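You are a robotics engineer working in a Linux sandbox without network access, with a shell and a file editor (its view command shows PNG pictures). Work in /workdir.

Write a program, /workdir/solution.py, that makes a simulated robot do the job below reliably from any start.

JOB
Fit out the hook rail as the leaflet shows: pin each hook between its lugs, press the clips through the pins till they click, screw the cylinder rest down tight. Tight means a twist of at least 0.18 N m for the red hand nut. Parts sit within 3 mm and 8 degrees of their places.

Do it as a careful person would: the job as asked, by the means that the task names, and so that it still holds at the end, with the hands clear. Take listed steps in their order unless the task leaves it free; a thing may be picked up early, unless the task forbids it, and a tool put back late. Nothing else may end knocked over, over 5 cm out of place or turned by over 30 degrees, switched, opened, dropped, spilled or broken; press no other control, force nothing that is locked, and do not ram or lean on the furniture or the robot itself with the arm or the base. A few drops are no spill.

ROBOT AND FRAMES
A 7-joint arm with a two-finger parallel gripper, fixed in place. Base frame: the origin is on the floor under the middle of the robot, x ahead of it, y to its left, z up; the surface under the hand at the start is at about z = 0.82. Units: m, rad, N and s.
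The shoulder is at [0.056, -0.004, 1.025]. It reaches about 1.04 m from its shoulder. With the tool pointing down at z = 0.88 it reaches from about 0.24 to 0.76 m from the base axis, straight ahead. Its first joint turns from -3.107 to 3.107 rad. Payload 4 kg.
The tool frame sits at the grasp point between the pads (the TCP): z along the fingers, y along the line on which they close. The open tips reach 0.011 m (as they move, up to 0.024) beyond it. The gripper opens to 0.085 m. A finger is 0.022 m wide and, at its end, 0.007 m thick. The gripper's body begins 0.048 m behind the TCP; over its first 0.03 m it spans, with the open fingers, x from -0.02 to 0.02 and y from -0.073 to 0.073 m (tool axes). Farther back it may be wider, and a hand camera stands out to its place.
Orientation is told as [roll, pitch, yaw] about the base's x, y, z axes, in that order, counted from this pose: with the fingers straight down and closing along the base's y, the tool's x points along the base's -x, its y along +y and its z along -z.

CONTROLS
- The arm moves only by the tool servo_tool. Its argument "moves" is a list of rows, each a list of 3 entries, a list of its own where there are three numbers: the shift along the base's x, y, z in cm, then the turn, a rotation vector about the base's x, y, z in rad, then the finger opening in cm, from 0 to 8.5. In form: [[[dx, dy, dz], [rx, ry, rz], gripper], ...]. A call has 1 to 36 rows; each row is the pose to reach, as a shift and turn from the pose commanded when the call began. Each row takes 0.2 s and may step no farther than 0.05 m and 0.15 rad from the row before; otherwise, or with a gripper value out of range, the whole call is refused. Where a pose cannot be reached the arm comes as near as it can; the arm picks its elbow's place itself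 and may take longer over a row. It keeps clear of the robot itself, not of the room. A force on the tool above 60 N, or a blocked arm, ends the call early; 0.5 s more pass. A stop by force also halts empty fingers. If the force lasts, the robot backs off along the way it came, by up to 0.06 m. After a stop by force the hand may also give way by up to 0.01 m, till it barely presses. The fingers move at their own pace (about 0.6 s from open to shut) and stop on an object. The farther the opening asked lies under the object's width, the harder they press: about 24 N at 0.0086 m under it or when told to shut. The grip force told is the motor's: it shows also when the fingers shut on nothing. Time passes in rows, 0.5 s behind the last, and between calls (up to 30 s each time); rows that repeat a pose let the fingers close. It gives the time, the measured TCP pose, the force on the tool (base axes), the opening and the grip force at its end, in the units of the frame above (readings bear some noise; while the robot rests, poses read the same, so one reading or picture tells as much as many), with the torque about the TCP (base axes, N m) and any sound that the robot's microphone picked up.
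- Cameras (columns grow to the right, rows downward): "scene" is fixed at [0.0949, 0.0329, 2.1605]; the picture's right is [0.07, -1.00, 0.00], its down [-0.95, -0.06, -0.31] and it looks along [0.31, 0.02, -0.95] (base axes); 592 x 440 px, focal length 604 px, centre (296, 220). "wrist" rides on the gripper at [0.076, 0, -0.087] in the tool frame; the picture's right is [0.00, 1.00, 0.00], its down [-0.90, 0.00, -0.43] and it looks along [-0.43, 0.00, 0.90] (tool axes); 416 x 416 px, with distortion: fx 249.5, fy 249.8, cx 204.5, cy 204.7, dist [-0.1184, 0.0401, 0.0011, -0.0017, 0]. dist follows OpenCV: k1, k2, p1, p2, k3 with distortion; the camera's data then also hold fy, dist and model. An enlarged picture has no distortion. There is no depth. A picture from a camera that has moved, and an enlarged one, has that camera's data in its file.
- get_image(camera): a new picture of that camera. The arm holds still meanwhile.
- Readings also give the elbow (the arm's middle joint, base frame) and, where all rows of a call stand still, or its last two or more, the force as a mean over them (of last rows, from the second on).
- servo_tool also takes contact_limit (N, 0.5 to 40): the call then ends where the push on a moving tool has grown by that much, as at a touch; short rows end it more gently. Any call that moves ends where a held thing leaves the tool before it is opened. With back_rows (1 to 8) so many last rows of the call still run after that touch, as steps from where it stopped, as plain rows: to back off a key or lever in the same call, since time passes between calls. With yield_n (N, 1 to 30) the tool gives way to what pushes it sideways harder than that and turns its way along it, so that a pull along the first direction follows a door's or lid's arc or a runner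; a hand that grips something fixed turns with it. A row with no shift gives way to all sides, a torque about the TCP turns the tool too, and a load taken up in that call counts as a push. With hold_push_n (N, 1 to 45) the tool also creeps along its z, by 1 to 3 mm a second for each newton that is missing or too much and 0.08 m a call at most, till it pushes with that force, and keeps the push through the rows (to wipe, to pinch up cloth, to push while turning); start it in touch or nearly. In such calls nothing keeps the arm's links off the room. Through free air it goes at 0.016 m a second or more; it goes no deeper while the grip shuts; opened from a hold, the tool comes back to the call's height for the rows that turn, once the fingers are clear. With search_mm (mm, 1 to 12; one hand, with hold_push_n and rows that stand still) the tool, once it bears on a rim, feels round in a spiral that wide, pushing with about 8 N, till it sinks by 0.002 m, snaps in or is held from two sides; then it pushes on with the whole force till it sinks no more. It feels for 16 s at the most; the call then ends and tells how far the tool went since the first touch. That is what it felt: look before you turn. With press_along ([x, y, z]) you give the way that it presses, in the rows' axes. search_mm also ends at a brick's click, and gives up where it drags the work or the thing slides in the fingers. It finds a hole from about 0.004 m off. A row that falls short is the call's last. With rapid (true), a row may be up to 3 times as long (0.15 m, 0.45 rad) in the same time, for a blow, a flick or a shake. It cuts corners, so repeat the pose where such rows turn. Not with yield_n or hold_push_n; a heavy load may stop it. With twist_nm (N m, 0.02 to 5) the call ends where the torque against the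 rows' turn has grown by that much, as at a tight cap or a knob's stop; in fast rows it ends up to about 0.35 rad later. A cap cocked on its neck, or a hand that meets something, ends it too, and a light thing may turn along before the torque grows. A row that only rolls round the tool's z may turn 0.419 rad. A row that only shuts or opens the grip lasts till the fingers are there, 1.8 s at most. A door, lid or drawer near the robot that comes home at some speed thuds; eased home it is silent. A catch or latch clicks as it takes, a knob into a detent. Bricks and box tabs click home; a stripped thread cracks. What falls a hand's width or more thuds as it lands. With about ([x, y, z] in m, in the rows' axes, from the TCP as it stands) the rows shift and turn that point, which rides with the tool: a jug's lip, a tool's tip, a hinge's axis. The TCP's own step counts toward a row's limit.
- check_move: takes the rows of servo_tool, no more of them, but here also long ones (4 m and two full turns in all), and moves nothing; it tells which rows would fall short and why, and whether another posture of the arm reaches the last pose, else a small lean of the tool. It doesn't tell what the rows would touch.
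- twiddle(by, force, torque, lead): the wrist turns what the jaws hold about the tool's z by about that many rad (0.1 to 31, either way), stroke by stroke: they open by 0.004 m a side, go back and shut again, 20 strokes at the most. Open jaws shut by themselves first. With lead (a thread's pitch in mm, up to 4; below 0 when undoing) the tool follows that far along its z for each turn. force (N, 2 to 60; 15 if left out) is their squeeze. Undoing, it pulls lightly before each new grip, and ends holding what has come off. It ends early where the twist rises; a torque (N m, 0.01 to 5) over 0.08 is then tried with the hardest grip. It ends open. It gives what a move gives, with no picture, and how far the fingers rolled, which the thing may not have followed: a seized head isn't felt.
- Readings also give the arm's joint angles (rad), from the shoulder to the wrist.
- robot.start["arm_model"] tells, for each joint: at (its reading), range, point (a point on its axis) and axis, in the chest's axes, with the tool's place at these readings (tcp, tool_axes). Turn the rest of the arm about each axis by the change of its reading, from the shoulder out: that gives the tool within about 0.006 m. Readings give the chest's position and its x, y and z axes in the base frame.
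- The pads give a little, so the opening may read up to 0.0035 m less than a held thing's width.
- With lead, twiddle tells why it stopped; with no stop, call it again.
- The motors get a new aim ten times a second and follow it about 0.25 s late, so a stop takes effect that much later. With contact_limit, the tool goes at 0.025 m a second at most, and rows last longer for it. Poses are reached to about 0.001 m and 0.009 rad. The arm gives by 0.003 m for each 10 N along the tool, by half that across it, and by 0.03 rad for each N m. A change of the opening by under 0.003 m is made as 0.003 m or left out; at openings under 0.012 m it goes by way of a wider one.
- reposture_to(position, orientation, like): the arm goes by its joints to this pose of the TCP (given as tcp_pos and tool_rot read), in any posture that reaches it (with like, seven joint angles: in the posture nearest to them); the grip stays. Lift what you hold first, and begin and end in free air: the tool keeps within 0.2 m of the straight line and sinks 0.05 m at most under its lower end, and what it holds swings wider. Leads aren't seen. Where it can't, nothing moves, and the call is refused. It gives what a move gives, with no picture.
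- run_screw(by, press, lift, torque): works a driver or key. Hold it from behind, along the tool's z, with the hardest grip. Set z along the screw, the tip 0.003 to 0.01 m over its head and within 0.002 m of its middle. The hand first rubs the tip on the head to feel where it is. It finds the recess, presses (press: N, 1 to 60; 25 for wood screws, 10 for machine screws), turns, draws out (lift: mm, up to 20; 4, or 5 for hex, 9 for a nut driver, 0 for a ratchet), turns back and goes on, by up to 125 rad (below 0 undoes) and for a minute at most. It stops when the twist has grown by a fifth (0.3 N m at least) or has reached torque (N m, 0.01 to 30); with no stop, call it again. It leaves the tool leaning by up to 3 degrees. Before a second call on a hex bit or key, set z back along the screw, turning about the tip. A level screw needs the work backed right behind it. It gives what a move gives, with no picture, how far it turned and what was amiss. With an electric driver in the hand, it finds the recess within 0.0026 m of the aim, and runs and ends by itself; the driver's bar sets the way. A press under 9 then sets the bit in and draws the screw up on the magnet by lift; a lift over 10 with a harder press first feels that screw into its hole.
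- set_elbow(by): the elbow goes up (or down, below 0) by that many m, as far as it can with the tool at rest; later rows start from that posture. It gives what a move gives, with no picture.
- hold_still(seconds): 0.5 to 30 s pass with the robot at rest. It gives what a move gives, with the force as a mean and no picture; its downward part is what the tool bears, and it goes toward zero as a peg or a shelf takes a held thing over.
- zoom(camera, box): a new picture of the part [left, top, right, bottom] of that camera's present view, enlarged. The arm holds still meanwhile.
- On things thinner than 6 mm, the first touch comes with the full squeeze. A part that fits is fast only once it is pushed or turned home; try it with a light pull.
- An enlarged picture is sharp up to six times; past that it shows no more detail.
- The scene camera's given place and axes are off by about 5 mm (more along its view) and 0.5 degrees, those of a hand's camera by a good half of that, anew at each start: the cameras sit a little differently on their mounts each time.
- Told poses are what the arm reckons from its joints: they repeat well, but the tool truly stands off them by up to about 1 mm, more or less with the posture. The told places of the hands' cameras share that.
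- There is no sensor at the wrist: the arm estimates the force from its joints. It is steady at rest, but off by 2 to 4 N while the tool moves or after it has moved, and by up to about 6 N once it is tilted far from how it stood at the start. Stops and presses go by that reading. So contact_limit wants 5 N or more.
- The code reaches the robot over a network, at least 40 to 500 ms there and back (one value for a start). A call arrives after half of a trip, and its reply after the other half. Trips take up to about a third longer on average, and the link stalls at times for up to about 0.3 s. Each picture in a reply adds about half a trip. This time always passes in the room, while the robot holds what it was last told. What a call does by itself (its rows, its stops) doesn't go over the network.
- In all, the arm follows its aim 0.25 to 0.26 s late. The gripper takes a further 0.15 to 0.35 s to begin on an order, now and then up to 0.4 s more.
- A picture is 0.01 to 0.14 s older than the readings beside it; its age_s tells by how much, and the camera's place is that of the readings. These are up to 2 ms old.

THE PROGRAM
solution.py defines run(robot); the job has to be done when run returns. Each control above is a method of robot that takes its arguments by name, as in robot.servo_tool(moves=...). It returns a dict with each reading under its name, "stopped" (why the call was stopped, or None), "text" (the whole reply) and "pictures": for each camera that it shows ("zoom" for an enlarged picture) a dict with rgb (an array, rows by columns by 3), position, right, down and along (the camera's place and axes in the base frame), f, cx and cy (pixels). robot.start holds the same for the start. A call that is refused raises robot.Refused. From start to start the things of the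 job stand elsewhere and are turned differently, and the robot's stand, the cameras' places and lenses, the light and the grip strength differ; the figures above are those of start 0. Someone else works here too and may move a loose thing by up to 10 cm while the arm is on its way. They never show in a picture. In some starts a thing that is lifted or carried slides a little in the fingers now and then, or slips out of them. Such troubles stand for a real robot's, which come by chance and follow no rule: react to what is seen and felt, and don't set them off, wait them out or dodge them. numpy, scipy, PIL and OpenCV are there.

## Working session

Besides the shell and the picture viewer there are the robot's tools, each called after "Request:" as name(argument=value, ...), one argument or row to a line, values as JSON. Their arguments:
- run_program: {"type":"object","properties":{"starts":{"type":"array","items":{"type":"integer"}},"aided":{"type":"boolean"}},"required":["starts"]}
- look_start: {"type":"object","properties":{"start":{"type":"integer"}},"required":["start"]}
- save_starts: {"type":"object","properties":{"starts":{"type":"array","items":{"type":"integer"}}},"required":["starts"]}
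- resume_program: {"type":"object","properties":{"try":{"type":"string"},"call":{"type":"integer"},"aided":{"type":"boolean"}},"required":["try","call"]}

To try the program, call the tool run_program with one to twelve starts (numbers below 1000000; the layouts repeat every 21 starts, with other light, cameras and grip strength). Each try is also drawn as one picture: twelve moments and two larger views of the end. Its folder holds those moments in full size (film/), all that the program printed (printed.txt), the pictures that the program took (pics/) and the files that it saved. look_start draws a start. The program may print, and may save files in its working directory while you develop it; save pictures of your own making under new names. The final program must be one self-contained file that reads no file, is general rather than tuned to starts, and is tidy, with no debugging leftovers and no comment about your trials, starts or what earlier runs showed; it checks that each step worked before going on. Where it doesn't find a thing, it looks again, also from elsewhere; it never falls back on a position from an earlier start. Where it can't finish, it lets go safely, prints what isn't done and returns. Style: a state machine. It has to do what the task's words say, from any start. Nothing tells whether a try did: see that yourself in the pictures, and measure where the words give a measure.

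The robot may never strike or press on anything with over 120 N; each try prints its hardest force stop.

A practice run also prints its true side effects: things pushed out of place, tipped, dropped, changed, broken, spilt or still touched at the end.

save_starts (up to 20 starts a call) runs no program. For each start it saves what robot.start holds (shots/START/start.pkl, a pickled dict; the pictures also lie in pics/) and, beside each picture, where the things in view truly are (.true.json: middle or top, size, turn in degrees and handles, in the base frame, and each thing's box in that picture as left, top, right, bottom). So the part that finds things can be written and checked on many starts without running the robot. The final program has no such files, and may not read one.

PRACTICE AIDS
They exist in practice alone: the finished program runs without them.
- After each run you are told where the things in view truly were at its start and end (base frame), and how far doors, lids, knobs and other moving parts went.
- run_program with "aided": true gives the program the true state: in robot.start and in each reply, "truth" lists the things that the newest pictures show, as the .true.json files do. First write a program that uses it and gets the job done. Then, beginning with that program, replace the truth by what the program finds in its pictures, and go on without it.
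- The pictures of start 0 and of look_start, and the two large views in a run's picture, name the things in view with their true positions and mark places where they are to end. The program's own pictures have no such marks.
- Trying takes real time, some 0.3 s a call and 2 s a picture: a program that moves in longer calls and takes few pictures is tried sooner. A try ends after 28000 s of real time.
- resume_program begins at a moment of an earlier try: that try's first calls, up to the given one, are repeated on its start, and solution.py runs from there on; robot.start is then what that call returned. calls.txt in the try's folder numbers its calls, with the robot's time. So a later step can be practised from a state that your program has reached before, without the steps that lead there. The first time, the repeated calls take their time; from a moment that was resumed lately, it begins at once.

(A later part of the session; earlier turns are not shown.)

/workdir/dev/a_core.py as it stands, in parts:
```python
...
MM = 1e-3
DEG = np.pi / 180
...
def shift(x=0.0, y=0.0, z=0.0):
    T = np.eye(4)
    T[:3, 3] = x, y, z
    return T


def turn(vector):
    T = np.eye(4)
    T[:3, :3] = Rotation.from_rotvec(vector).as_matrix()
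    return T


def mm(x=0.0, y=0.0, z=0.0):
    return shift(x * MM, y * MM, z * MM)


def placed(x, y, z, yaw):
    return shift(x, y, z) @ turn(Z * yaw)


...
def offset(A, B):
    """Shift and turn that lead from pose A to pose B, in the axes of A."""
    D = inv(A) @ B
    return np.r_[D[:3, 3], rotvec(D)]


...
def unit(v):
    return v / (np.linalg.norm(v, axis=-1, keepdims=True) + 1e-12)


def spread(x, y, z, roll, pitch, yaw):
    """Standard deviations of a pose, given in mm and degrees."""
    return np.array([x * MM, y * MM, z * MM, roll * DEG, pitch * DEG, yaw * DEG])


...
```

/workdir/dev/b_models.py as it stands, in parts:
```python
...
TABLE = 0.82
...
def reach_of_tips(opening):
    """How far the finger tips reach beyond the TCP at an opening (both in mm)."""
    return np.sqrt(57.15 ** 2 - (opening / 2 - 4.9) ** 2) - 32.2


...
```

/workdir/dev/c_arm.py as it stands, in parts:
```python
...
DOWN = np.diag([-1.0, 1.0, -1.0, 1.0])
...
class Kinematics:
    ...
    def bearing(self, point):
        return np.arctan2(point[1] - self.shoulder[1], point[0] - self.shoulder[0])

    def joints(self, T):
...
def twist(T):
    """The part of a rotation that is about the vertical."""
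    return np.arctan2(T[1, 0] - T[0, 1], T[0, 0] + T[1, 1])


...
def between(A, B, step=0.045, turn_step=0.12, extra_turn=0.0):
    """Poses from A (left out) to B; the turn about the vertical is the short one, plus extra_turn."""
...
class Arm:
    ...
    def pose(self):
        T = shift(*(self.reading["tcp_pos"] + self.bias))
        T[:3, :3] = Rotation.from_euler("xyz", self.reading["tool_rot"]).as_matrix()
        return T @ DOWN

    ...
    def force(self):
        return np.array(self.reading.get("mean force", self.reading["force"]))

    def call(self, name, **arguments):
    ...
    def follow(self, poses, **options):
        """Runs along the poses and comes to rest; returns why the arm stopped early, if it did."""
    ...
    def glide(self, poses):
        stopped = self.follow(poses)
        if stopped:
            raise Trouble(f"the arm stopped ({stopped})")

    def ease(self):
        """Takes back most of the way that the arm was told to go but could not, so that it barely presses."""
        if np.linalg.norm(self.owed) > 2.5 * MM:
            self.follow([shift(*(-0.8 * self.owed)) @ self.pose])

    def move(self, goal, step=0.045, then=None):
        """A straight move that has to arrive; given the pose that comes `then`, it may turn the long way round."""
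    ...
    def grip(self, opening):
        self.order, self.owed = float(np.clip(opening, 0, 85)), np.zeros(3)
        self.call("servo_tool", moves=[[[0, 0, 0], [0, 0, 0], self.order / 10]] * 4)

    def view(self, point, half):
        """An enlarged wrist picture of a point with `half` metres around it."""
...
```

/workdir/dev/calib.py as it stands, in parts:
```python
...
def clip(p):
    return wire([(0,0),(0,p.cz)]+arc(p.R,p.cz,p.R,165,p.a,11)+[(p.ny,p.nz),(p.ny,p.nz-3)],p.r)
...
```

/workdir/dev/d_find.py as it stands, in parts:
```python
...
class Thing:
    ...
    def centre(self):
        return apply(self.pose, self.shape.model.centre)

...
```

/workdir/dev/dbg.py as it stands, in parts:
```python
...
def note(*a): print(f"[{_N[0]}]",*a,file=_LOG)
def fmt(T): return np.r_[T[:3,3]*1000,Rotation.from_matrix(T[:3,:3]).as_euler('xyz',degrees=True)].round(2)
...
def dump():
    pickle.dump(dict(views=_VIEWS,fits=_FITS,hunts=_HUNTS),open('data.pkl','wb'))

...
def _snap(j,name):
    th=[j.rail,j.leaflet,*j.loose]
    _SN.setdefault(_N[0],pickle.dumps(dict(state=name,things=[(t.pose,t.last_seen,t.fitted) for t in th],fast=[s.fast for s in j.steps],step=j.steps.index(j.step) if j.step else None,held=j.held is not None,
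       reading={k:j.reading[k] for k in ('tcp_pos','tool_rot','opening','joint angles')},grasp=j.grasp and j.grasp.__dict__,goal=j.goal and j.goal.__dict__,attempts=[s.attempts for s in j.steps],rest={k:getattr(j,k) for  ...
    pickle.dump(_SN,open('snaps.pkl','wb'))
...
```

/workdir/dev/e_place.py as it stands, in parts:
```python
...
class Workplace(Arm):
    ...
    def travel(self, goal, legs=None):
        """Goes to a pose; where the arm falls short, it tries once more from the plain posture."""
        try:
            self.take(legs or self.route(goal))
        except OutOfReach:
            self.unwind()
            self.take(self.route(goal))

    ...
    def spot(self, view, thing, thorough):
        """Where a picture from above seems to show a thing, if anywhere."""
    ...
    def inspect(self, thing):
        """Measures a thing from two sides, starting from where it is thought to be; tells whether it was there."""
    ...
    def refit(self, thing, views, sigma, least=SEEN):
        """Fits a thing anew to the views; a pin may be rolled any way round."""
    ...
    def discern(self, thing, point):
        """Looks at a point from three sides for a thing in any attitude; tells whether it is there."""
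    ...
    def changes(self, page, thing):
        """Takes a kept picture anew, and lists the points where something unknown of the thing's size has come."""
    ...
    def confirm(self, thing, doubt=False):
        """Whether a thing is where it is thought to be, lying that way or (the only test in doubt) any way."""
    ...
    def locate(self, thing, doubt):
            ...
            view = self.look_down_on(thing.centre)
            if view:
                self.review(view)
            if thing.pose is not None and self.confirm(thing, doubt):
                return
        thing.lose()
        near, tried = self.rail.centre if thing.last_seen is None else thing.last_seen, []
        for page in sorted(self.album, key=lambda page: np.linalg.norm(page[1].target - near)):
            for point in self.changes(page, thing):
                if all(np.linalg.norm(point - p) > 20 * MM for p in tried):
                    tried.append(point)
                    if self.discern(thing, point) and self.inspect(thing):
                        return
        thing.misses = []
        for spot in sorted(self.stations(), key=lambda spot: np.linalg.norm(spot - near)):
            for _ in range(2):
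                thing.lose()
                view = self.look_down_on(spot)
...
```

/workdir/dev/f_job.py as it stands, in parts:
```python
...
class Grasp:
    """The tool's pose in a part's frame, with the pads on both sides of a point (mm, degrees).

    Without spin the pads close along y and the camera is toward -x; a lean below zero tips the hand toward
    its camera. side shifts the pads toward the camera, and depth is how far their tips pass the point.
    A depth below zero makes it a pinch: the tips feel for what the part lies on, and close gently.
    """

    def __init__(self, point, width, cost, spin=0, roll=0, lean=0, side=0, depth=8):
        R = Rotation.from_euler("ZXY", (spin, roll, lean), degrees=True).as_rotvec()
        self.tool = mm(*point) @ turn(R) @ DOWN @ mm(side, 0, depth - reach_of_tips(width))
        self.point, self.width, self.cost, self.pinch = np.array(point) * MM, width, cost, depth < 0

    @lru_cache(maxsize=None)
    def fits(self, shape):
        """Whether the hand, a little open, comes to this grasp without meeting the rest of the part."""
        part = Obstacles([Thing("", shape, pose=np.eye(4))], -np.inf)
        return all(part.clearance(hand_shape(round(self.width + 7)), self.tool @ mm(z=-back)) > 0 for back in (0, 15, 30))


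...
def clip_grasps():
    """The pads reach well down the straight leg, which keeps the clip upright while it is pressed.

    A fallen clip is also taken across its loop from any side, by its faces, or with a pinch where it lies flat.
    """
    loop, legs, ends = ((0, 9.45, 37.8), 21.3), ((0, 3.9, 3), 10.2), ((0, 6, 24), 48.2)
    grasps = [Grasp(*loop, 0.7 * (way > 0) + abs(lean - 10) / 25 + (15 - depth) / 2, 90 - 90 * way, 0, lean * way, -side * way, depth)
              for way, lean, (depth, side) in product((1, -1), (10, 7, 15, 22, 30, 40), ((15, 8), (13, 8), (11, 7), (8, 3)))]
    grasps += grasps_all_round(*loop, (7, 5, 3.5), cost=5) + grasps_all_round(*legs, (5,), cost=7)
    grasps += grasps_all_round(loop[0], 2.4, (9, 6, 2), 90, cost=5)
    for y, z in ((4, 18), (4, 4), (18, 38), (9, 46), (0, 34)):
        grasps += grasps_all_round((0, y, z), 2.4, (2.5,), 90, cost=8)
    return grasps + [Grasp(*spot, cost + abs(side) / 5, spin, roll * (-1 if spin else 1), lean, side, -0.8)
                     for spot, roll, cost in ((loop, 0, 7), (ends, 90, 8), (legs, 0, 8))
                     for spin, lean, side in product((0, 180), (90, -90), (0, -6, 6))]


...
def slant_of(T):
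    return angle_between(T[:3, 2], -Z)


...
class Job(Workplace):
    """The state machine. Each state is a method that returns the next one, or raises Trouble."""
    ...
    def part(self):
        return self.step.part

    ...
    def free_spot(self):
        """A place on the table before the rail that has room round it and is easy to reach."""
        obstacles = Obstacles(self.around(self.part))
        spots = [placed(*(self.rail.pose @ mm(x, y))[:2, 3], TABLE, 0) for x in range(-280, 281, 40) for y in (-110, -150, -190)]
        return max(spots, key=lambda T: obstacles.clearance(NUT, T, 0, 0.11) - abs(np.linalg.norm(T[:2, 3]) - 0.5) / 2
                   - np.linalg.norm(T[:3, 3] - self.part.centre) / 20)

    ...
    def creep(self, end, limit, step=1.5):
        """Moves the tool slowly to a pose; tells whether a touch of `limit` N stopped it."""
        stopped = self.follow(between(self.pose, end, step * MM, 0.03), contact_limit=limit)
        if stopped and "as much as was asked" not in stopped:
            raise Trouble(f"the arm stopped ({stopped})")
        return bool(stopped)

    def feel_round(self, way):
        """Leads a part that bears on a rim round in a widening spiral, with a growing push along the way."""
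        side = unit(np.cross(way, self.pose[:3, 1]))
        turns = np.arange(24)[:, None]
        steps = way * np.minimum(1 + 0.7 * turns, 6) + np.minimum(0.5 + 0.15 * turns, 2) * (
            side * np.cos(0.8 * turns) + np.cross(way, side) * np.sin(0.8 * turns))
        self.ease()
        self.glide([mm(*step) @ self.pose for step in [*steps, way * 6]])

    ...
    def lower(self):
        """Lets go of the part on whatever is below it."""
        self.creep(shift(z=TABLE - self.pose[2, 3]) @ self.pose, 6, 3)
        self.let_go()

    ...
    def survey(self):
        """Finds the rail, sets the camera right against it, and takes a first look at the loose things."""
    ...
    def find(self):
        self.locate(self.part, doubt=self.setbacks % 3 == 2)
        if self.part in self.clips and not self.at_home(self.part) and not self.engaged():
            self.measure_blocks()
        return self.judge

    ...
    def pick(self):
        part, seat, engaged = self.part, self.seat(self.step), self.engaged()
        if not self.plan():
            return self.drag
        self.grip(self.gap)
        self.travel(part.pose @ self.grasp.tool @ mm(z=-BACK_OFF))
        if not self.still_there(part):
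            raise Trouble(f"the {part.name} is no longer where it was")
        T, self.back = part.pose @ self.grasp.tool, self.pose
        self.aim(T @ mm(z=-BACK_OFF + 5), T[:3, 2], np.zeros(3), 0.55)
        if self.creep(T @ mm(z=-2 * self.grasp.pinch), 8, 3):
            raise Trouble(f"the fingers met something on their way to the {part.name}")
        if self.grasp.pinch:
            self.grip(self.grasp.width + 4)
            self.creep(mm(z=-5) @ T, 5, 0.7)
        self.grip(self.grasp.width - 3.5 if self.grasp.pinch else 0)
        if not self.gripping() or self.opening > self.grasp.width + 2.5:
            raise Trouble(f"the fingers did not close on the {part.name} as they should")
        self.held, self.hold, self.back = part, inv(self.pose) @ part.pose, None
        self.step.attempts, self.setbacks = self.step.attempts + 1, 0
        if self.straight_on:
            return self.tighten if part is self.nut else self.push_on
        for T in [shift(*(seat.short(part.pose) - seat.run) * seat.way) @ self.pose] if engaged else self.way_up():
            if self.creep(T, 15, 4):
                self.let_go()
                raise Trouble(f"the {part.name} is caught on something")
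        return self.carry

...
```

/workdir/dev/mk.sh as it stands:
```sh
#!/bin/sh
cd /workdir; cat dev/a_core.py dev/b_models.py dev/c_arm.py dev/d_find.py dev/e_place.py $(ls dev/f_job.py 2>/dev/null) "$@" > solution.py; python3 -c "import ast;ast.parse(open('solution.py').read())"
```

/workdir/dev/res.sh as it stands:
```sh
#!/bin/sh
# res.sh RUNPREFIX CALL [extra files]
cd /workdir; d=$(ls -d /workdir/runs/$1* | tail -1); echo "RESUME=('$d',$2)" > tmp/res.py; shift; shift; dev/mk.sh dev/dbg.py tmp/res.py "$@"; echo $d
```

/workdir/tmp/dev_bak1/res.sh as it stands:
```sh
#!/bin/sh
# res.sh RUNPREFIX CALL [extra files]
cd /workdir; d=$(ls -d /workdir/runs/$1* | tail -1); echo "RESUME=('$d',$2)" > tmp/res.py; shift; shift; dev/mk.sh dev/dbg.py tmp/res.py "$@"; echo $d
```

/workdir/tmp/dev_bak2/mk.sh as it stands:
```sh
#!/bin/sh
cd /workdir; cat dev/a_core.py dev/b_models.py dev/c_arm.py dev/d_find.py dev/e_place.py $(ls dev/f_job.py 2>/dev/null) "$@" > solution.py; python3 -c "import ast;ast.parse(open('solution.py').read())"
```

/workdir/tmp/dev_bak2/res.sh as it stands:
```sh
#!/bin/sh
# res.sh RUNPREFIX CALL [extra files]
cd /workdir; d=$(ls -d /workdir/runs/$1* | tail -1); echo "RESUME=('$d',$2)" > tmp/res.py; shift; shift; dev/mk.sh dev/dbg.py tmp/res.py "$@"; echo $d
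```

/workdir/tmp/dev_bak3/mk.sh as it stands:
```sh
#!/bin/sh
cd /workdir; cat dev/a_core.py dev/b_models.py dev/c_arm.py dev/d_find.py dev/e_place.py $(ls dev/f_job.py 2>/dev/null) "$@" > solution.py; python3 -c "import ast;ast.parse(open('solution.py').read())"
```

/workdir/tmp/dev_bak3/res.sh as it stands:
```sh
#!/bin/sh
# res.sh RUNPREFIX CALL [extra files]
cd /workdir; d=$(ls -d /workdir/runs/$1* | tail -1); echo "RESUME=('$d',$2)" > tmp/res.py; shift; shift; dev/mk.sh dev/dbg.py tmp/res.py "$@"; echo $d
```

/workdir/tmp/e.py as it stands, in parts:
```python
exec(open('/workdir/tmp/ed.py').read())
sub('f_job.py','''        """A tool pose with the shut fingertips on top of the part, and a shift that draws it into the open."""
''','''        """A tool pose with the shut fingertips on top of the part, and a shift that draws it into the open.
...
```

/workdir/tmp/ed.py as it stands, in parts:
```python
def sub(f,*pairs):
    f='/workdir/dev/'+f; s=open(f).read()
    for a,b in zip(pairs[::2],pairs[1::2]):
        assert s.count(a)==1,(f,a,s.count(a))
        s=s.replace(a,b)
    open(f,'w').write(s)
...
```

```bash
cd /workdir; cat > tmp/x.py <<'E'
loop, legs, ends = ((0, 9.45, 37.8), 21.3,0), ((0, 3.9, 3), 10.2,0), ((0, 6, 24), 48.2,90)
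loop2=((0,9.45,31),21.3,0); loop3=((0,9.45,44),21.3,0)
PLAN=[v for _ in range(4) for v in ((loop,'plain'),(loop,'slow'),(loop,'wait'),(loop,'fast'),(loop2,'plain'),(loop3,'plain'),(ends,'plain'))]
def trial(j,home,spot,how,deep=6,gap=5,under=3.5):
        p=j.part; pt,w,roll=spot
        gs=[Grasp(pt,w,0,spin,roll*(-1 if spin else 1),lean,0,-0.8) for spin in (0,180) for lean in (90,-90)]
        g=min([g for g in gs if slant_of(p.pose@g.tool)<.3],key=lambda g:np.linalg.norm(offset(j.pose,p.pose@g.tool)[3:])+3*(abs(j.kinematics.joints(p.pose@g.tool)[6])>2.5))
        def level():
            T=p.pose@g.tool; return placed(*T[:3,3],twist(T@DOWN))@DOWN
        j.gap=w+12; j.order=j.gap
        if j.pose[2,3]<TABLE+0.05 and np.linalg.norm(offset(j.pose,level())[3:])>.2: j.move(mm(z=30)@j.pose)
        j.move(level()@mm(z=-40),then=level())
        if not j.refit(p,[j.view(p.centre,0.045)],spread(.3,7,7,14,.3,.3),0.5):
            j.grip(85)
            if not j.confirm(p): note('lost'); return True
            if abs(p.pose[2,0])<.9: note('not flat'); return True
            return trial(j,home,spot,how,deep,gap,under)
        T=level(); j.order=w+gap; j.move(mm(z=3)@T); f0=j.force
        hit=j.creep(mm(z=-5)@T,5,0.7); z0=j.pose[2,3]; f1=j.force[2]-f0[2]
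        if deep: j.glide([mm(z=-deep)@j.pose])
        f2=j.force[2]-f0[2]; z1=j.pose[2,3]; w0=j.opening
        j.grip(w-under); w1=j.opening; f3=j.force[2]-f0[2]; z2=j.pose[2,3]; ff=j.reading['finger_force']; w2=0; s=''
        if w1>w-1.5 and z2-z1<1.6*MM:
            P=j.pose; up=mm(z=14+deep)@P; side=shift(*(unit(home[:3,3]-p.pose[:3,3]+1e-4*X)*(1,1,0)*0.03))@up
            lift={'plain':between(P,up,3*MM),'slow':between(P,mm(z=deep+3)@P,0.5*MM)+[up],'wait':[mm(z=deep-0.5)@P]*10+[up],'fast':[up]}[how]
            s=j.follow(lift+[up,up,side,up,side,up]+[up]*8)
            if not s: s=j.call('hold_still',seconds=5)
            w2=j.opening; ff=(ff,j.reading['finger_force'])
            if not s: j.follow(between(j.pose,mm(z=1)@P,3*MM))
        note('EXP',pt[2],how,'deep',deep,'under',under,'z',(np.array([z0,z1,z2])-reach_of_tips(w)*MM-TABLE)/MM,'F',np.array([f1,f2,f3]),'w',round(w0,1),round(w1,1),round(w2,1),ff,s and s[10:18])
        j.grip(j.gap)
def EXPERIMENT(j):
    p=j.part; home=p.pose
    for v in PLAN:
      try:
        if trial(j,home,*v): return
      except Trouble as e: note('EXP trouble',e); j.grip(j.gap); j.follow([mm(z=30)@j.pose])
def lay(j):
    j.survey(); j.step=j.steps[2]; j.find(); j.pick(); spot=j.free_spot()
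    T=shift(*spot[:2,3],TABLE+0.06)@turn(Z*(j.kinematics.bearing(spot[:3,3])+np.pi/2))@turn(Y*25*DEG)@DOWN
    j.travel(T); j.lower(); j.grip(85); note('laid',j.discern(j.part,np.r_[j.part.centre[:2],TABLE+0.005]) and j.inspect(j.part),fmt(j.part.pose))
    j.travel(placed(*j.part.centre[:2],TABLE+0.08,j.kinematics.bearing(spot[:3,3]))@DOWN)
if 'RESUME' not in globals():
  def run(robot):
    try: j=Job(robot); lay(j); _snap(j,'judge'); note('snap'); EXPERIMENT(j)
    finally: dump()
E
dev/mk.sh dev/dbg.py tmp/x.py
```

```text
(no output)
```

Request:
run_program(
  starts=[0,4],
  aided=true,
)

```text
start 0: the program ran to its end; ended at 854 s after 356 calls; force stops 0; side effects: none; picture: runs/037_start0/film.png
truly, at the start (base frame, m): cylinder hook middle [0.533, 0.349, 0.873], turned -122.0 degrees; clevis pin middle [0.609, -0.145, 0.845], turned 5.0 degrees; hose hook middle [0.569, 0.404, 0.865], turned -122.0 degrees; clevis pin middle [0.614, -0.2, 0.845], turned 5.0 degrees; cylinder rest middle [0.454, 0.074, 0.828], turned 58.0 degrees; hitch clip middle [0.605, -0.256, 0.852], turned -85.0 degrees; hitch clip middle [0.661, -0.251, 0.852], turned -85.0 degrees; red hand nut middle [0.466, -0.159, 0.83], turned -23.0 degrees; pin block middle [0.618, -0.199, 0.832], turned -85.0 degrees; leaflet middle [0.816, -0.02, 0.953], turned -84.0 degrees
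truly, at the end (base frame, m): cylinder hook middle [0.533, 0.349, 0.873], turned -122.0 degrees; clevis pin middle [0.609, -0.145, 0.845], turned 5.0 degrees; hose hook middle [0.569, 0.404, 0.865], turned -122.0 degrees; clevis pin middle [0.614, -0.2, 0.845], turned 5.0 degrees; cylinder rest middle [0.454, 0.074, 0.828], turned 58.0 degrees; hitch clip middle [0.463, 0.263, 0.821], turned -71.0 degrees; red hand nut middle [0.466, -0.159, 0.83], turned -23.0 degrees; hook block middle [0.558, 0.372, 0.829], turned -122.0 degrees

start 4: the program crashed; ended at 115 s after 62 calls; force stops 0; side effects: none; picture: runs/037_start4/film.png
truly, at the start (base frame, m): cylinder hook middle [0.671, 0.158, 0.873], turned -84.0 degrees; clevis pin middle [0.576, -0.196, 0.83], turned 92.0 degrees; hose hook middle [0.665, 0.224, 0.865], turned -84.0 degrees; clevis pin middle [0.554, -0.313, 0.845], turned -27.0 degrees; cylinder rest middle [0.563, -0.014, 0.828], turned -40.0 degrees; red hand nut middle [0.764, -0.331, 0.83], turned 38.0 degrees; hook block middle [0.676, 0.192, 0.829], turned -84.0 degrees
truly, at the end (base frame, m): cylinder hook middle [0.671, 0.158, 0.873], turned -84.0 degrees; clevis pin middle [0.576, -0.196, 0.83], turned 92.0 degrees; hose hook middle [0.665, 0.224, 0.865], turned -84.0 degrees; clevis pin middle [0.554, -0.313, 0.845], turned -27.0 degrees; cylinder rest middle [0.563, -0.014, 0.828], turned -40.0 degrees; hitch clip middle [0.517, -0.355, 0.852], turned -117.0 degrees; hitch clip middle [0.567, -0.381, 0.852], turned -117.0 degrees; red hand nut middle [0.764, -0.331, 0.83], turned 38.0 degrees; pin block middle [0.558, -0.314, 0.832], turned -117.0 degrees
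Traceback (most recent call last):
  File "solution.py", line 2243, in run
    try: j=Job(robot); lay(j); _snap(j,'judge'); note('snap'); EXPERIMENT(j)
                       ~~~^^^
  File "solution.py", line 2237, in lay
    j.survey(); j.step=j.steps[2]; j.find(); j.pick(); spot=j.free_spot()
                                             ~~~~~~^^
  File "solution.py", line 2131, in g
    try: r=f(self,*a,**k)
           ~^^^^^^^^^^^^^
  File "solution.py", line 1909, in pick
    part, seat, engaged = self.part, self.seat(self.step), self.engaged()
                                     ~~~~~~~~~^^^^^^^^^^^
  File "solution.py", line 1581, in seat
    seat[:2, 3] = apply(self.pins[self.clips.index(step.part)].pose, np.array([CROSS_HOLE, 0, 3]) * MM)[:2]
                  ~~~~~^^^^^^^^^^^^^^^^^^^^^^^^^^^^^^^^^^^^^^^^^^^^^^^^^^^^^^^^^^^^^^^^^^^^^^^^^^^^^^^^
  File "solution.py", line 42, in apply
    return np.asarray(points) @ T[:3, :3].T + T[:3, 3]
                                ~^^^^^^^^
TypeError: 'NoneType' object is not subscriptable
```

```bash
cd /workdir; grep -a "EXP\|lost\|not flat\|laid\|snap" runs/037_start0/log.txt | sed 's/  */ /g'
```

```text
[91] laid True [440.03 221.34 820.55 -66.12 -89.38 16.23]
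[94] snap
[101] EXP 37.8 plain deep 6 under 3.5 z [-0.61 -0.71 -0.51] F [ 0.82 12.15 12.26] w 26.8 21.2 17.2 (18.5, 0.0) row 4: 
[109] EXP 37.8 slow deep 6 under 3.5 z [-1.04 -1.24 -0.74] F [ 4.88 17.13 16.5 ] w 26.4 21.2 17.9 (17.9, 0.0) row 19:
[117] EXP 37.8 wait deep 6 under 3.5 z [-0.56 -0.76 -0.26] F [ 2.25 13.57 13.84] w 26.8 21.2 17.9 (18.5, 0.1) row 4: 
[127] EXP 37.8 fast deep 6 under 3.5 z [-0.75 -0.85 -0.45] F [ 1.67 12.43 12.6 ] w 26.8 21.2 21.2 (19.1, 18.6) None
[137] EXP 31 plain deep 6 under 3.5 z [-1.07 -1.17 -0.77] F [ 0.94 12. 13.61] w 27.2 21.2 21.2 (18.3, 18.4) None
[147] EXP 44 plain deep 6 under 3.5 z [-0.65 -0.85 -0.45] F [ 6.69 12.88 12.38] w 27.2 21.2 21.2 (18.6, 18.2) None
[158] EXP 24 plain deep 6 under 3.5 z [-1.48 -0.68 -0.58] F [ 1.14 13.01 13.51] w 48.4 48.0 48.0 (18.9, 17.7) None
[167] EXP 37.8 plain deep 6 under 3.5 z [-0.67 -0.77 -0.37] F [ 1.38 11.22 12.4 ] w 26.8 21.2 12.7 (18.8, 0.0) row 4: 
[177] EXP 37.8 slow deep 6 under 3.5 z [-0.68 -0.68 -0.58] F [ 1.66 12.71 12.26] w 24.1 21.2 21.2 (19.0, 19.3) None
[185] EXP 37.8 wait deep 6 under 3.5 z [-1.03 -1.13 -0.63] F [ 2.35 13.1 13.93] w 27.2 21.2 17.9 (18.3, 0.1) row 3: 
[195] EXP 37.8 fast deep 6 under 3.5 z [-0.89 -1.09 -0.69] F [ 2.79 13.79 13.62] w 26.8 21.2 21.2 (18.5, 17.9) None
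[205] EXP 31 plain deep 6 under 3.5 z [-0.9 -1. -0.6] F [-0.24 10.74 11.49] w 27.2 21.2 21.2 (18.6, 18.3) None
[213] EXP 44 plain deep 6 under 3.5 z [-0.85 -0.95 -0.45] F [ 2.69 13.18 13.69] w 27.2 21.2 12.7 (18.2, 0.0) row 5: 
[221] EXP 24 plain deep 6 under 3.5 z [-1.35 -1.75 -0.15] F [ 0.23 11.51 13.28] w 54.9 47.6 0 18.5 
[230] EXP 37.8 plain deep 6 under 3.5 z [-0.46 -0.66 2.34] F [ 2.3 13.14 15.41] w 26.8 11.6 0 0.3 
[240] EXP 37.8 slow deep 6 under 3.5 z [-0.93 -0.63 -0.63] F [ 1.39 12.04 13.01] w 21.2 21.2 21.2 (17.9, 18.6) None
[250] EXP 37.8 wait deep 6 under 3.5 z [-1.07 -1.27 -0.77] F [ 1.58 12.08 12.35] w 27.2 21.2 21.2 (18.1, 18.7) None
[258] EXP 37.8 fast deep 6 under 3.5 z [-0.59 -0.69 -0.19] F [ 1.68 11.61 11.75] w 27.2 21.2 13.3 (17.3, 0.1) row 3: 
[268] EXP 31 plain deep 6 under 3.5 z [-0.63 -0.73 -0.43] F [ 1.84 12.34 13.32] w 27.2 21.2 21.2 (18.1, 18.8) None
[276] EXP 44 plain deep 6 under 3.5 z [-0.87 -1.07 -0.67] F [ 1.17 11.87 11.45] w 27.2 21.2 13.3 (17.9, 0.0) row 5: 
[287] EXP 24 plain deep 6 under 3.5 z [-0.6 -0.9 0.1] F [ 0.61 10.99 13.41] w 54.0 48.0 48.0 (18.4, 18.4) None
[298] EXP 37.8 plain deep 6 under 3.5 z [-0.61 -0.71 -0.41] F [ 2.59 12.98 12.8 ] w 26.8 21.2 21.2 (17.9, 17.9) None
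[308] EXP 37.8 slow deep 6 under 3.5 z [-1.19 -1.29 -0.79] F [ 1.28 12.32 12.76] w 27.2 21.2 21.2 (17.7, 18.0) None
[316] EXP 37.8 wait deep 6 under 3.5 z [-0.84 -0.94 -0.54] F [ 1.92 11.95 12.33] w 26.8 21.2 17.2 (18.1, 0.1) row 4: 
[326] EXP 37.8 fast deep 6 under 3.5 z [-0.71 -0.91 -0.51] F [ 0.8 11.03 10.96] w 27.2 21.2 21.2 (17.9, 18.0) None
[336] EXP 31 plain deep 6 under 3.5 z [-1.01 -1.21 -0.91] F [ 1.67 12.29 13.24] w 26.8 21.2 21.2 (17.8, 17.7) None
[344] EXP 44 plain deep 6 under 3.5 z [-0.72 -0.82 -0.52] F [ 2.11 12.42 13.11] w 26.8 21.2 17.5 (17.5, 0.0) row 5: 
[355] EXP 24 plain deep 6 under 3.5 z [-1.24 -1.54 -0.24] F [ 1.44 12.27 13.58] w 54.0 48.0 48.0 (18.6, 17.6) None
```

```bash
cd /workdir; python3 - <<'E'
s=open('tmp/x.py').read()
s=s.replace("PLAN=[v for _ in range(4) for v in ((loop,'plain'),(loop,'slow'),(loop,'wait'),(loop,'fast'),(loop2,'plain'),(loop3,'plain'),(ends,'plain'))]",
"CAP=400; loop4=((0,9.45,28.5),21.3,0)\nPLAN=[v for _ in range(2) for v in [(loop2,'plain'),(loop4,'plain')]*5+[(ends,'plain')]*5]")
s=s.replace("z2-z1<1.6*MM","z2-z1<2.2*MM")
open('tmp/x.py','w').write(s)
E
grep -n "^94\|^95\|^93" runs/037_start0/calls.txt | cut -c1-100; dev/res.sh 037_start0 94 tmp/x.py
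```

```text
93:93 214.4 s servo_tool
94:94 216.1 s servo_tool
95:95 220.0 s servo_tool
/workdir/runs/037_start0
```

Request:
resume_program(
  try="037_start0",
  call=94,
  aided=true,
)

```text
start 0: the program ran to its end; ended at 937 s after 285 calls; force stops 0; side effects: none; picture: runs/038_start0/film.png
truly, at the start (base frame, m): cylinder hook middle [0.533, 0.349, 0.873], turned -122.0 degrees; clevis pin middle [0.609, -0.145, 0.845], turned 5.0 degrees; hose hook middle [0.569, 0.404, 0.865], turned -122.0 degrees; clevis pin middle [0.614, -0.2, 0.845], turned 5.0 degrees; cylinder rest middle [0.454, 0.074, 0.828], turned 58.0 degrees; hitch clip middle [0.605, -0.256, 0.852], turned -85.0 degrees; hitch clip middle [0.661, -0.251, 0.852], turned -85.0 degrees; red hand nut middle [0.466, -0.159, 0.83], turned -23.0 degrees; pin block middle [0.618, -0.199, 0.832], turned -85.0 degrees; leaflet middle [0.816, -0.02, 0.953], turned -84.0 degrees
truly, at the end (base frame, m): clevis pin middle [0.609, -0.145, 0.845], turned 5.0 degrees; hose hook middle [0.569, 0.404, 0.865], turned -122.0 degrees; clevis pin middle [0.614, -0.2, 0.845], turned 5.0 degrees; cylinder rest middle [0.454, 0.074, 0.828], turned 58.0 degrees; hitch clip middle [0.439, 0.255, 0.821], turned -80.0 degrees; red hand nut middle [0.466, -0.159, 0.83], turned -23.0 degrees; hook block middle [0.558, 0.372, 0.829], turned -122.0 degrees
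```

```bash
cd /workdir; grep -a "EXP\|lost\|not flat\|laid\|snap" runs/038_start0/log.txt | sed 's/  */ /g'
```

```text
[103] EXP 31 plain deep 6 under 3.5 z [-0.47 -0.67 -0.27] F [ 2.85 14.01 14.3 ] w 26.8 21.2 21.2 (18.9, 18.3) None
[113] EXP 28.5 plain deep 6 under 3.5 z [-0.65 -0.75 -0.35] F [ 1.66 13.04 13.79] w 27.2 21.2 21.2 (18.5, 18.1) None
[123] EXP 31 plain deep 6 under 3.5 z [-0.85 -0.55 -0.55] F [ 0.85 12.18 12.21] w 21.2 21.2 21.2 (19.4, 19.3) None
[131] EXP 28.5 plain deep 6 under 3.5 z [-0.95 -0.95 -0.55] F [ 1.16 12.44 13.39] w 27.2 21.6 16.0 (18.0, 0.0) row 5: 
[141] EXP 31 plain deep 6 under 3.5 z [-0.88 -0.98 -0.68] F [ 2.19 13.35 13.07] w 26.4 21.2 21.2 (19.2, 18.6) None
[151] EXP 28.5 plain deep 6 under 3.5 z [-0.63 -0.43 -0.43] F [ 1.5 12.82 13.07] w 21.2 21.2 21.2 (18.3, 18.0) None
[158] EXP 31 plain deep 6 under 3.5 z [-0.88 -1.08 1.52] F [ 0.98 11.81 15.71] w 27.2 14.8 0 2.0 
[166] EXP 28.5 plain deep 6 under 3.5 z [-1.08 -1.18 1.72] F [ 0.43 11.56 14.53] w 26.4 12.3 0 0.0 
[176] EXP 31 plain deep 6 under 3.5 z [-0.91 -1.01 -0.71] F [ 0.06 11.14 11.72] w 26.8 21.2 21.2 (17.9, 17.7) None
[186] EXP 28.5 plain deep 6 under 3.5 z [-0.54 -0.74 -0.54] F [ 1.14 11.86 11.29] w 27.2 21.2 21.2 (18.0, 18.2) None
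[197] EXP 24 plain deep 6 under 3.5 z [-1.21 -0.31 -0.01] F [ 2.05 13.46 14.62] w 49.7 48.0 47.6 (17.8, 17.2) None
[207] EXP 24 plain deep 6 under 3.5 z [-1.26 -1.66 -0.36] F [ 1.52 12.82 14.31] w 54.0 47.6 47.6 (18.7, 18.5) None
[217] EXP 24 plain deep 6 under 3.5 z [-1.3 -1. -0.3] F [ 4.89 17.06 20.38] w 51.2 47.6 47.6 (18.1, 18.2) None
[227] EXP 24 plain deep 6 under 3.5 z [-1.44 -1.84 -0.54] F [ 1.01 11.82 13.97] w 54.0 48.0 48.0 (18.1, 17.4) None
[237] EXP 24 plain deep 6 under 3.5 z [-1.16 -1.46 -0.16] F [ 1.24 11.63 13.31] w 54.0 48.0 48.0 (18.7, 18.1) None
[248] EXP 31 plain deep 6 under 3.5 z [-0.75 -0.85 -0.55] F [ 2.61 13.68 14.16] w 26.8 21.2 21.2 (18.5, 17.9) None
[256] EXP 28.5 plain deep 6 under 3.5 z [-0.95 -1.05 -0.75] F [ 2.27 13.36 14.35] w 27.2 21.2 18.5 (17.5, 0.1) row 13:
[266] EXP 31 plain deep 6 under 3.5 z [-0.59 -0.69 -0.39] F [ 2.21 13.75 14.09] w 26.4 21.2 21.2 (18.5, 17.9) None
[276] EXP 28.5 plain deep 6 under 3.5 z [-0.86 -0.96 -0.56] F [ 3.17 14.6 16.42] w 27.2 21.2 21.2 (17.8, 18.2) None
[284] EXP 31 plain deep 6 under 3.5 z [-0.57 -0.77 -0.37] F [ 1.36 12.63 13.15] w 27.2 21.2 12.7 (18.4, 0.1) row 4: 
[291] EXP 28.5 plain deep 6 under 3.5 z [-0.89 -0.99 1.41] F [ 1.78 12.98 15.57] w 26.8 17.5 0 0.1 
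[301] EXP 31 plain deep 6 under 3.5 z [-0.67 -0.77 -0.47] F [ 0.61 11.79 12.94] w 26.8 21.2 21.2 (18.8, 17.6) None
[311] EXP 28.5 plain deep 6 under 3.5 z [-1.35 -1.45 -1.15] F [ 2.91 14. 14.7 ] w 26.8 21.2 21.2 (18.5, 18.3) None
[321] EXP 31 plain deep 6 under 3.5 z [-1.08 -1.28 -0.88] F [ 1. 11.91 12.92] w 27.2 21.2 21.2 (17.7, 17.8) None
[329] EXP 28.5 plain deep 6 under 3.5 z [-1. -1.1 -0.6] F [ 6.77 11.17 12.01] w 27.2 21.2 17.5 (17.5, 0.2) row 5: 
[340] EXP 24 plain deep 6 under 3.5 z [-0.57 -0.97 0.03] F [ 1.73 12.01 14.56] w 54.0 48.0 48.0 (18.7, 18.5) None
[350] EXP 24 plain deep 6 under 3.5 z [-1.19 -1.59 -0.09] F [ 1.24 11.81 14.33] w 54.3 48.0 48.0 (18.6, 18.0) None
[358] EXP 24 plain deep 6 under 3.5 z [-1.2 -1.6 -0.1] F [ 1.91 13.49 14.98] w 54.0 48.0 45.2 (18.1, 0.0) row 11:
[368] EXP 24 plain deep 6 under 3.5 z [-1.2 -1.6 -0.5] F [ 6.3 13.21 14.36] w 54.3 48.0 48.0 (18.0, 17.5) None
[378] EXP 24 plain deep 6 under 3.5 z [-1.32 -1.62 -0.42] F [ 0.55 11.29 14.21] w 54.0 48.0 48.0 (18.7, 18.5) None
```

```bash
cd /workdir; cat tmp/ed.py; python3 - <<'E'
exec(open('tmp/ed.py').read())
sub('f_job.py','''    return grasps + [Grasp(*spot, cost + abs(side) / 5, spin, roll * (-1 if spin else 1), lean, side, -0.8)
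                     for spot, roll, cost in ((loop, 0, 7), (ends, 90, 8), (legs, 0, 8))
                     for spin, lean, side in product((0, 180), (90, -90), (0, -6, 6))]
''','''    pinches = [(((0, y, 24), 48.2), 90, 6 + abs(y - 6) / 8) for y in (6, 2, 10)]
    pinches += [(((0, 9.45, z), 21.3), 0, cost) for z, cost in ((31, 7), (37.8, 9), (44, 10))]
    return grasps + [Grasp(*spot, cost, spin, -roll if spin else roll, lean, depth=-0.8)
                     for (spot, roll, cost), spin, lean in product(pinches, (0, 180), (90, -90))]
''',
'''    loop, legs, ends = ((0, 9.45, 37.8), 21.3), ((0, 3.9, 3), 10.2), ((0, 6, 24), 48.2)
''','''    loop, legs = ((0, 9.45, 37.8), 21.3), ((0, 3.9, 3), 10.2)
''',
'''        if self.grasp.pinch:
            self.grip(self.grasp.width + 4)
            self.creep(mm(z=-5) @ T, 5, 0.7)
''','''        if self.grasp.pinch:
            self.grip(self.grasp.width + 5)
            self.creep(mm(z=-5) @ T, 5, 0.7)
            self.glide([mm(z=-6) @ self.pose])
''',
'''        self.step.attempts, self.setbacks = self.step.attempts + 1, 0
        if self.straight_on:
''','''        self.step.attempts, self.setbacks = self.step.attempts + 1, 0
        if self.grasp.pinch:
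            self.glide([mm(z=6) @ self.pose])
        if self.straight_on:
''',
'''the tips feel for what the part lies on, and close gently.''','''the tips press on what the part lies on, so as not to ride over it.''')
sub('e_place.py','''            for point in self.changes(page, thing):
''','''            for point in sorted(self.changes(page, thing), key=lambda point: np.linalg.norm(point - near)):
''')
E
sed -n 1,262p dev/d_find.py
```

```text
def sub(f,*pairs):
    f='/workdir/dev/'+f; s=open(f).read()
    for a,b in zip(pairs[::2],pairs[1::2]):
        assert s.count(a)==1,(f,a,s.count(a))
        s=s.replace(a,b)
    open(f,'w').write(s)
def cut(f,a,b,new):
    f='/workdir/dev/'+f; s=open(f).read(); assert s.count(a)==1,(a,s.count(a)); i=s.index(a); j=s.index(b,i) if b else len(s); open(f,'w').write(s[:i]+new+s[j:])


# ---------------------------------------------------------------- finding things from above
# A finish tells how a thing's log colour differs from what lies round it; None stands for any difference.

WOOD, STEEL, RED, GOLD, PAPER = np.array([[11, -11, 0], [-5, 0, 5], [2.2, -2.2, 0], [3, 1, -4], [-7, 0, 7]])


def covered(view, solids):
    """The pixels that the hand and the given solids (model, pose) cover."""
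    mask = np.zeros(view.rgb.shape[:2], np.uint8)
    for model, T in [*view.occluders, *solids]:
        for triangle in np.clip(view.project(apply(T, model.corners)), -2e4, 2e4).round().astype(np.int32):
            cv2.fillConvexPoly(mask, triangle, 1)
    return cv2.dilate(mask, np.ones((3, 3), np.uint8)) > 0


def rim_pairs(model, lie, count=36):
    """Pairs of points just inside and outside the outline of a lying model, seen from above."""
    reach = np.clip(model.radius / 14, 2.5 * MM, 12 * MM)
    up = lie[2, :3]
    eye = model.centre + up * 5 + 0.01
    points, along, _ = model.edge_points(eye, model.radius / 60)
    across = unit(np.cross(along, up))
    points, across = np.vstack([points, points]), np.vstack([across, -across])
    seen = ~model.hides(eye, points + up * 0.5 * MM)

    def within(distance):
        return model.hides(eye, points + across * distance + unit(points - eye) * 0.5)

    rim = np.flatnonzero(seen & within(-0.8 * MM) & ~within(0.6 * MM) & ~within(reach))
    depth = np.where(within(-reach) & within(-reach * 1.5), reach, 1.2 * MM)
    rim = rim[np.linspace(0, len(rim) - 1, count).astype(int)]
    return apply(lie, np.array([points - across * depth[:, None], points + across * reach])[:, rim]), reach


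def search(view, model, lie, finish, hidden, count=3):
    """Likely poses, best first, of a model that lies on the table as `lie` does: a list of (score, pose)."""
    pairs, reach = rim_pairs(model, lie)
    middle = apply(lie, model.centre) * (1, 1, 0)
    pairs = (pairs - middle + Z * TABLE).astype(np.float32)
    pixel = view.pixel(view.on_level(view.size / 2, TABLE))
    step = max(reach, 1.5 * pixel)
    yaws = np.arange(0, 2 * np.pi, min(1.5 * step / model.radius, 20 * DEG))
    grid = np.mgrid[0:view.size[0]:step / pixel, 0:view.size[1]:step / pixel].reshape(2, -1).T
    grid = grid[view.ray(grid)[:, 2] < -0.5]
    spots = view.on_level(grid, TABLE + apply(lie, model.centre)[2])[:, :2]
    axes = view.pose[:3, :3].astype(np.float32)

    def rate(trials, image, points):
        c, s = np.cos(trials[:, 2:, None]), np.sin(trials[:, 2:, None])
        x = c * points[..., 0] - s * points[..., 1] + trials[:, :1, None] - np.float32(view.eye[0])
        y = s * points[..., 0] + c * points[..., 1] + trials[:, 1:2, None] - np.float32(view.eye[1])
        z = points[..., 2] - np.float32(view.eye[2])
        u, v, depth = (x * a[0] + y * a[1] + z * a[2] for a in axes.T)
        column, row = (np.clip(q / depth * view.f + float(o) + 1.5, 0, n + 1).astype(np.int32)
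                       for q, o, n in zip((u, v), view.centre, view.size))
        values = image[row, column]
        return np.nan_to_num(np.clip(values[:, 0] - values[:, 1], 0, 1), nan=0.3).mean(1)

    if finish is None:
        change = view.tone - np.log(cv2.medianBlur(view.rgb, int(20 * MM / pixel) * 2 + 1).astype(np.float32) + 25)
        likeness = np.minimum(np.hypot(change.mean(2) / 0.17, (change[..., 0] - change[..., 2]) / 0.1), 1.5)
    else:
        likeness = view.tone @ finish.astype(np.float32)
    soft, sharp = (np.pad(np.where(hidden, np.nan, cv2.GaussianBlur(likeness, (0, 0), blur)), 1, constant_values=np.nan)
                   for blur in (0.35 * step / pixel, 0.4))
    trials = np.c_[np.tile(spots, (len(yaws), 1)), np.repeat(yaws, len(spots))].astype(np.float32)
    scores = np.concatenate([rate(part, soft, pairs[:, ::3]) for part in np.array_split(trials, len(yaws))])
    trials = trials[np.argsort(-scores)[:6000]]
    trials = trials[np.argsort(-rate(trials, soft, pairs))[:300]]
    random, size = np.random.default_rng(0), np.array([step, step, step / model.radius])
    for share in (0.5, 0.4, 0.3, 0.2, 0.1):
        moves = random.normal(size=(len(trials), 16, 3)) * size * share
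        moves[:, 0] = 0
        near = (trials[:, None] + moves).astype(np.float32)
        scores = rate(near.reshape(-1, 3), sharp, pairs).reshape(len(trials), -1)
        trials, scores = near[np.arange(len(near)), scores.argmax(1)], scores.max(1)
    found = []
    while len(found) < count and scores.max() > 0.45:
        x, y, yaw = best = trials[scores.argmax()].astype(float)
        found.append((float(scores.max()), placed(x, y, TABLE, yaw) @ shift(*-middle) @ lie))
        scores[(np.linalg.norm(trials[:, :2] - best[:2], axis=1) < model.radius / 2) & (np.cos(trials[:, 2] - yaw) > 0)] = 0
    return found


# ---------------------------------------------------------------- finding a thing that has fallen anyhow

def edge_maps(tone):
    """The steps in a picture across each of eight directions."""
    maps, (v, u) = [], np.mgrid[-5:6, -5:6]
    for a in np.arange(8) * np.pi / 8:
        across, along = u * np.cos(a) + v * np.sin(a), v * np.cos(a) - u * np.sin(a)
        kernel = across * np.exp(-across ** 2 / 1.3 - along ** 2 / 9)
        maps.append(contrast(cv2.filter2D(tone, -1, 2 * kernel / (kernel * across).sum())))
    return np.array(maps)


def new_edges(view, earlier, hidden, size):
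    """Where a picture has edges that an earlier one from the same place had not: (length, pixel), longest first."""
    pixels = np.stack(np.meshgrid(*(np.arange(n) for n in view.size)), -1)
    old = edge_maps(sample(earlier.tone, earlier.project(view.on_level(pixels, TABLE + 20 * MM))))
    gain = (edge_maps(view.tone) - 1.4 * np.array([cv2.dilate(m, np.ones((5, 5), np.uint8)) for m in old])).max(0)
    fresh = np.clip(gain / 0.03 - 0.7, 0, 1) * (~hidden & view.inside(pixels, 8))
    pixel = view.pixel(view.on_level(view.size / 2, TABLE))
    blur = size / pixel / 2
    length, found = cv2.GaussianBlur(fresh, (0, 0), blur, borderType=cv2.BORDER_CONSTANT) * 2 * blur ** 2 * pixel, []
    while len(found) < 3 and length.max() > 6 * MM:
        peak = np.unravel_index(length.argmax(), length.shape)[::-1]
        found.append((length.max(), np.array(peak)))
        length[np.linalg.norm(pixels - peak, axis=2) < 3 * blur] = 0
    return found


def explain(view, solids):
    """Marks the edges in a picture that belong to known solids, so that no other thing is matched with them."""
    marks = np.zeros(view.rgb.shape[:2], np.float32)
    for model, T in solids:
        others = [solid for solid in solids if solid[1] is not T]
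        fit = Fit([view], model, T, spread(0.8, 0.8, 0.8, 0.2, 0.2, 0.4), others, 30, 2)
        for pixel in Outline(view, model, fit.pose, others, 2).pixels:
            cv2.circle(marks, pixel.round().astype(int).tolist(), 2, 1.0, -1)
    view.explained = marks


def cell_of(model):
    return max(model.radius / 12, 2 * MM)


@lru_cache(maxsize=None)
def sides_of(model, count=200, each=48):
    """Directions all round a model; for each, points on the edges seen from there, their ways, and the edges' length."""
    k = np.arange(count) + 0.5
    height, angle = 1 - 2 * k / count, k * np.pi * (3 - np.sqrt(5))
    directions, sides = np.c_[np.sqrt(1 - height ** 2)[:, None] * np.c_[np.cos(angle), np.sin(angle)], height], []
    for direction in directions:
        eye = model.centre + direction * 0.22
        points, along, rim = model.edge_points(eye, model.radius / 40)
        seen = ~model.hides(eye, points) & (np.abs(along @ direction) < 0.95)
        points, along, rim = points[seen], along[seen], rim[seen]
        flat, way = np.cross(points, direction), unit(np.cross(along, direction))
        crowd = (np.linalg.norm(flat[:, None] - flat, axis=2) < 1.5 * cell_of(model)) & (np.abs(way @ way.T) > 0.9)
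        weight = (0.5 + 0.5 * rim) / np.maximum(crowd.sum(1), 2 * cell_of(model) / (model.radius / 40))
        chosen = np.searchsorted(np.cumsum(weight), (np.arange(each) + 0.5) / each * weight.sum())
        sides.append((points[chosen] - model.centre, along[chosen], weight.sum()))
    return directions, *(np.array(column) for column in zip(*sides))


def attitudes(views, model, point, count=16):
    """Likely poses of a model near a point, however it is turned, by its edges in several pictures."""
    directions, points, ways, lengths = sides_of(model)
    ups = Rotation.from_rotvec(unit(np.cross(directions, Z)) * np.arccos(directions[:, 2:])).as_matrix()
    cell = cell_of(model)
    span = np.arange(-12, 13) * cell
    centres = point + np.stack(np.meshgrid(span, span, span), -1).reshape(-1, 3)
    centres = centres[centres[:, 2] > TABLE - cell]

    def rater(view):
        """A function that scores rotations of the model, at all the centres, in one picture."""
        maps, size = edge_maps(view.tone), cell / view.pixel(point)
        crests = maps > 0.88 * cv2.dilate(maps.max(0), np.ones((3, 3), np.uint8))
        maps = [cv2.resize(cv2.dilate(m, np.ones((max(int(1.6 * size), 1),) * 2, np.uint8)), None, fx=1 / size, fy=1 / size,
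                           interpolation=cv2.INTER_AREA) for m in strength_of(maps) * crests * (1 - 0.8 * view.explained)]
        moves = ((view.project(centres) - view.project(point)) / size).round().astype(int)
        reach = np.abs(moves).max()
        maps = np.pad(np.array(maps) * 100, ((0, 0), (reach + 1,) * 2, (reach + 1,) * 2), constant_values=30).astype(np.int16)
        windows = np.lib.stride_tricks.sliding_window_view(maps, (2 * reach + 1,) * 2, (1, 2))

        def rate(R):
            side = (unit(view.eye - point) @ R @ directions.T).argmax(1)
            places = point + points[side] @ R.transpose(0, 2, 1)
            pixels = view.project(places)
            tangent = view.project(places + ways[side] @ R.transpose(0, 2, 1) * 0.1 * MM) - pixels
            bins = np.round(np.arctan2(-tangent[..., 0], tangent[..., 1]) / np.pi * 8).astype(int) % 8
            cells = np.clip((pixels + 0.5) // size + 1, 0, np.array(windows.shape[2:0:-1]) - 1).astype(int)
            total = sum(windows[bins[:, k], cells[:, k, 1], cells[:, k, 0]] for k in range(bins.shape[1]))
            share = total / np.float32(100 * bins.shape[1]) - np.float32(0.3)
            return (share * lengths[side, None, None].astype(np.float32))[:, moves[:, 1] + reach, moves[:, 0] + reach]

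        return rate

    raters, rated = [rater(view) for view in views], []
    for yaw in range(0, 360, 12):
        R = turn(Z * yaw * DEG)[:3, :3] @ ups
        scores = sum(rate(R) for rate in raters)
        depths = (R[:, 2] @ (model.points - model.centre).T).min(1)
        scores[centres[:, 2] < TABLE - 1.5 * cell - depths[:, None]] = -np.inf
        rated += zip(scores.max(1), centres[scores.argmax(1)], Rotation.from_matrix(R).as_rotvec())
    corners, found = cKDTree(model.points), []
    for _, centre, rotation in sorted(rated, key=lambda entry: -entry[0])[:600]:
        T = shift(*centre) @ turn(rotation) @ shift(*-model.centre)
        if all(corners.query(apply(inv(S) @ T, model.points[::3]))[0].max() > model.radius / 4 for S in found):
            found.append(T)
            if len(found) == count:
                break
    return found


# ---------------------------------------------------------------- things, and keeping clear of them

def lowest(shape, T):
    return apply(T, shape.model.points)[:, 2].min()


def lying(shape, pitch=0, roll=0):
    """The pose of a shape that is turned by so many degrees and then rests on the level zero."""
    T = turn(Y * pitch * DEG) @ turn(X * roll * DEG)
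    return shift(z=-lowest(shape, T)) @ T


class Thing:
    """Something on the table.

    lies are the ways it can rest on the table, and rests the groups of ways in which it may be put down to be taken
    anew, best first. homes are its places in its holder, and pose is where it is (None while that is not known).
    """

    def __init__(self, name, shape, finish=None, lies=(np.eye(4),), rests=([np.eye(4)],), holder=None, homes=(), pose=None):
        self.name, self.shape, self.finish, self.lies, self.rests = name, shape, finish, lies, rests
        self.holder, self.homes = holder, homes
        self.pose, self.last_seen = pose, None
        self.misses = []
        self.fitted = False

    @property
    def centre(self):
        return apply(self.pose, self.shape.model.centre)

    def lose(self):
        if self.pose is not None:
            self.last_seen, self.pose = self.centre, None


class Obstacles:
    def __init__(self, things, floor=TABLE):
        self.floor = floor
        self.boxes = np.concatenate([np.zeros((0, 4, 4))] + [t.pose @ t.shape.boxes for t in things])
        self.halves = np.concatenate([np.zeros((0, 3))] + [t.shape.halves for t in things])
        self.extents = (np.abs(self.boxes[:, :3, :3]) * self.halves[:, None]).sum(2)

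    def first_hit(self, eye, ray):
        """Where a ray meets the obstacles or else the floor."""
        start, way = (np.einsum("ni,nij->nj", v, self.boxes[:, :3, :3]) for v in (eye - self.boxes[:, :3, 3], ray[None]))
        ends = np.sort([(side * self.halves - start) / (way + 1e-12) for side in (-1, 1)], axis=0)
        near, far = ends[0].max(1), ends[1].min(1)
        return eye + ray * min([(self.floor - eye[2]) / ray[2], *near[near < far]])

    def clearance(self, shape, T, floor=None, far=20 * MM):
        """How far a shape keeps from the obstacles and above a floor, up to `far`; below zero where it cuts them."""
        boxes = T @ shape.boxes
        extents = (np.abs(boxes[:, :3, :3]) * shape.halves[:, None]).sum(2)
        least = min(far, (boxes[:, 2, 3] - extents[:, 2]).min() - (self.floor if floor is None else floor))
        apart = self.boxes[:, :3, 3] - boxes[:, None, :3, 3]
        i, j = np.nonzero((np.abs(apart) < extents[:, None] + self.extents + far).all(2))
        if not len(i):
            return least
        A, B = boxes[i, :3, :3], self.boxes[j, :3, :3]
        a, b = A.transpose(0, 2, 1), B.transpose(0, 2, 1)
        axes = unit(np.concatenate([a, b, np.cross(a[:, :, None], b[:, None]).reshape(-1, 9, 3)], 1))
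        gaps = (np.abs(axes @ apart[i, j, :, None]) - np.abs(axes @ A) @ shape.halves[i, :, None]
                - np.abs(axes @ B) @ self.halves[j, :, None])
        return min(least, np.where(np.linalg.norm(axes, axis=2) > 0.5, gaps[..., 0], -1).max(1).min())
```

```bash
cd /workdir; python3 - <<'E'
exec(open('tmp/ed.py').read())
sub('f_job.py','''        if self.grasp.pinch:
            self.glide([mm(z=6) @ self.pose])
''','''        self.ease()
''')
sub('c_arm.py','''        self.order, self.owed = float(np.clip(opening, 0, 85)), np.zeros(3)
''','''        """Opens or shuts the fingers; on opening them, the arm gives up the way that it still owed."""
        self.order, self.owed = float(np.clip(opening, 0, 85)), self.owed * (opening < self.opening)
''')
E
dev/mk.sh dev/dbg.py
```

```text
(no output)
```

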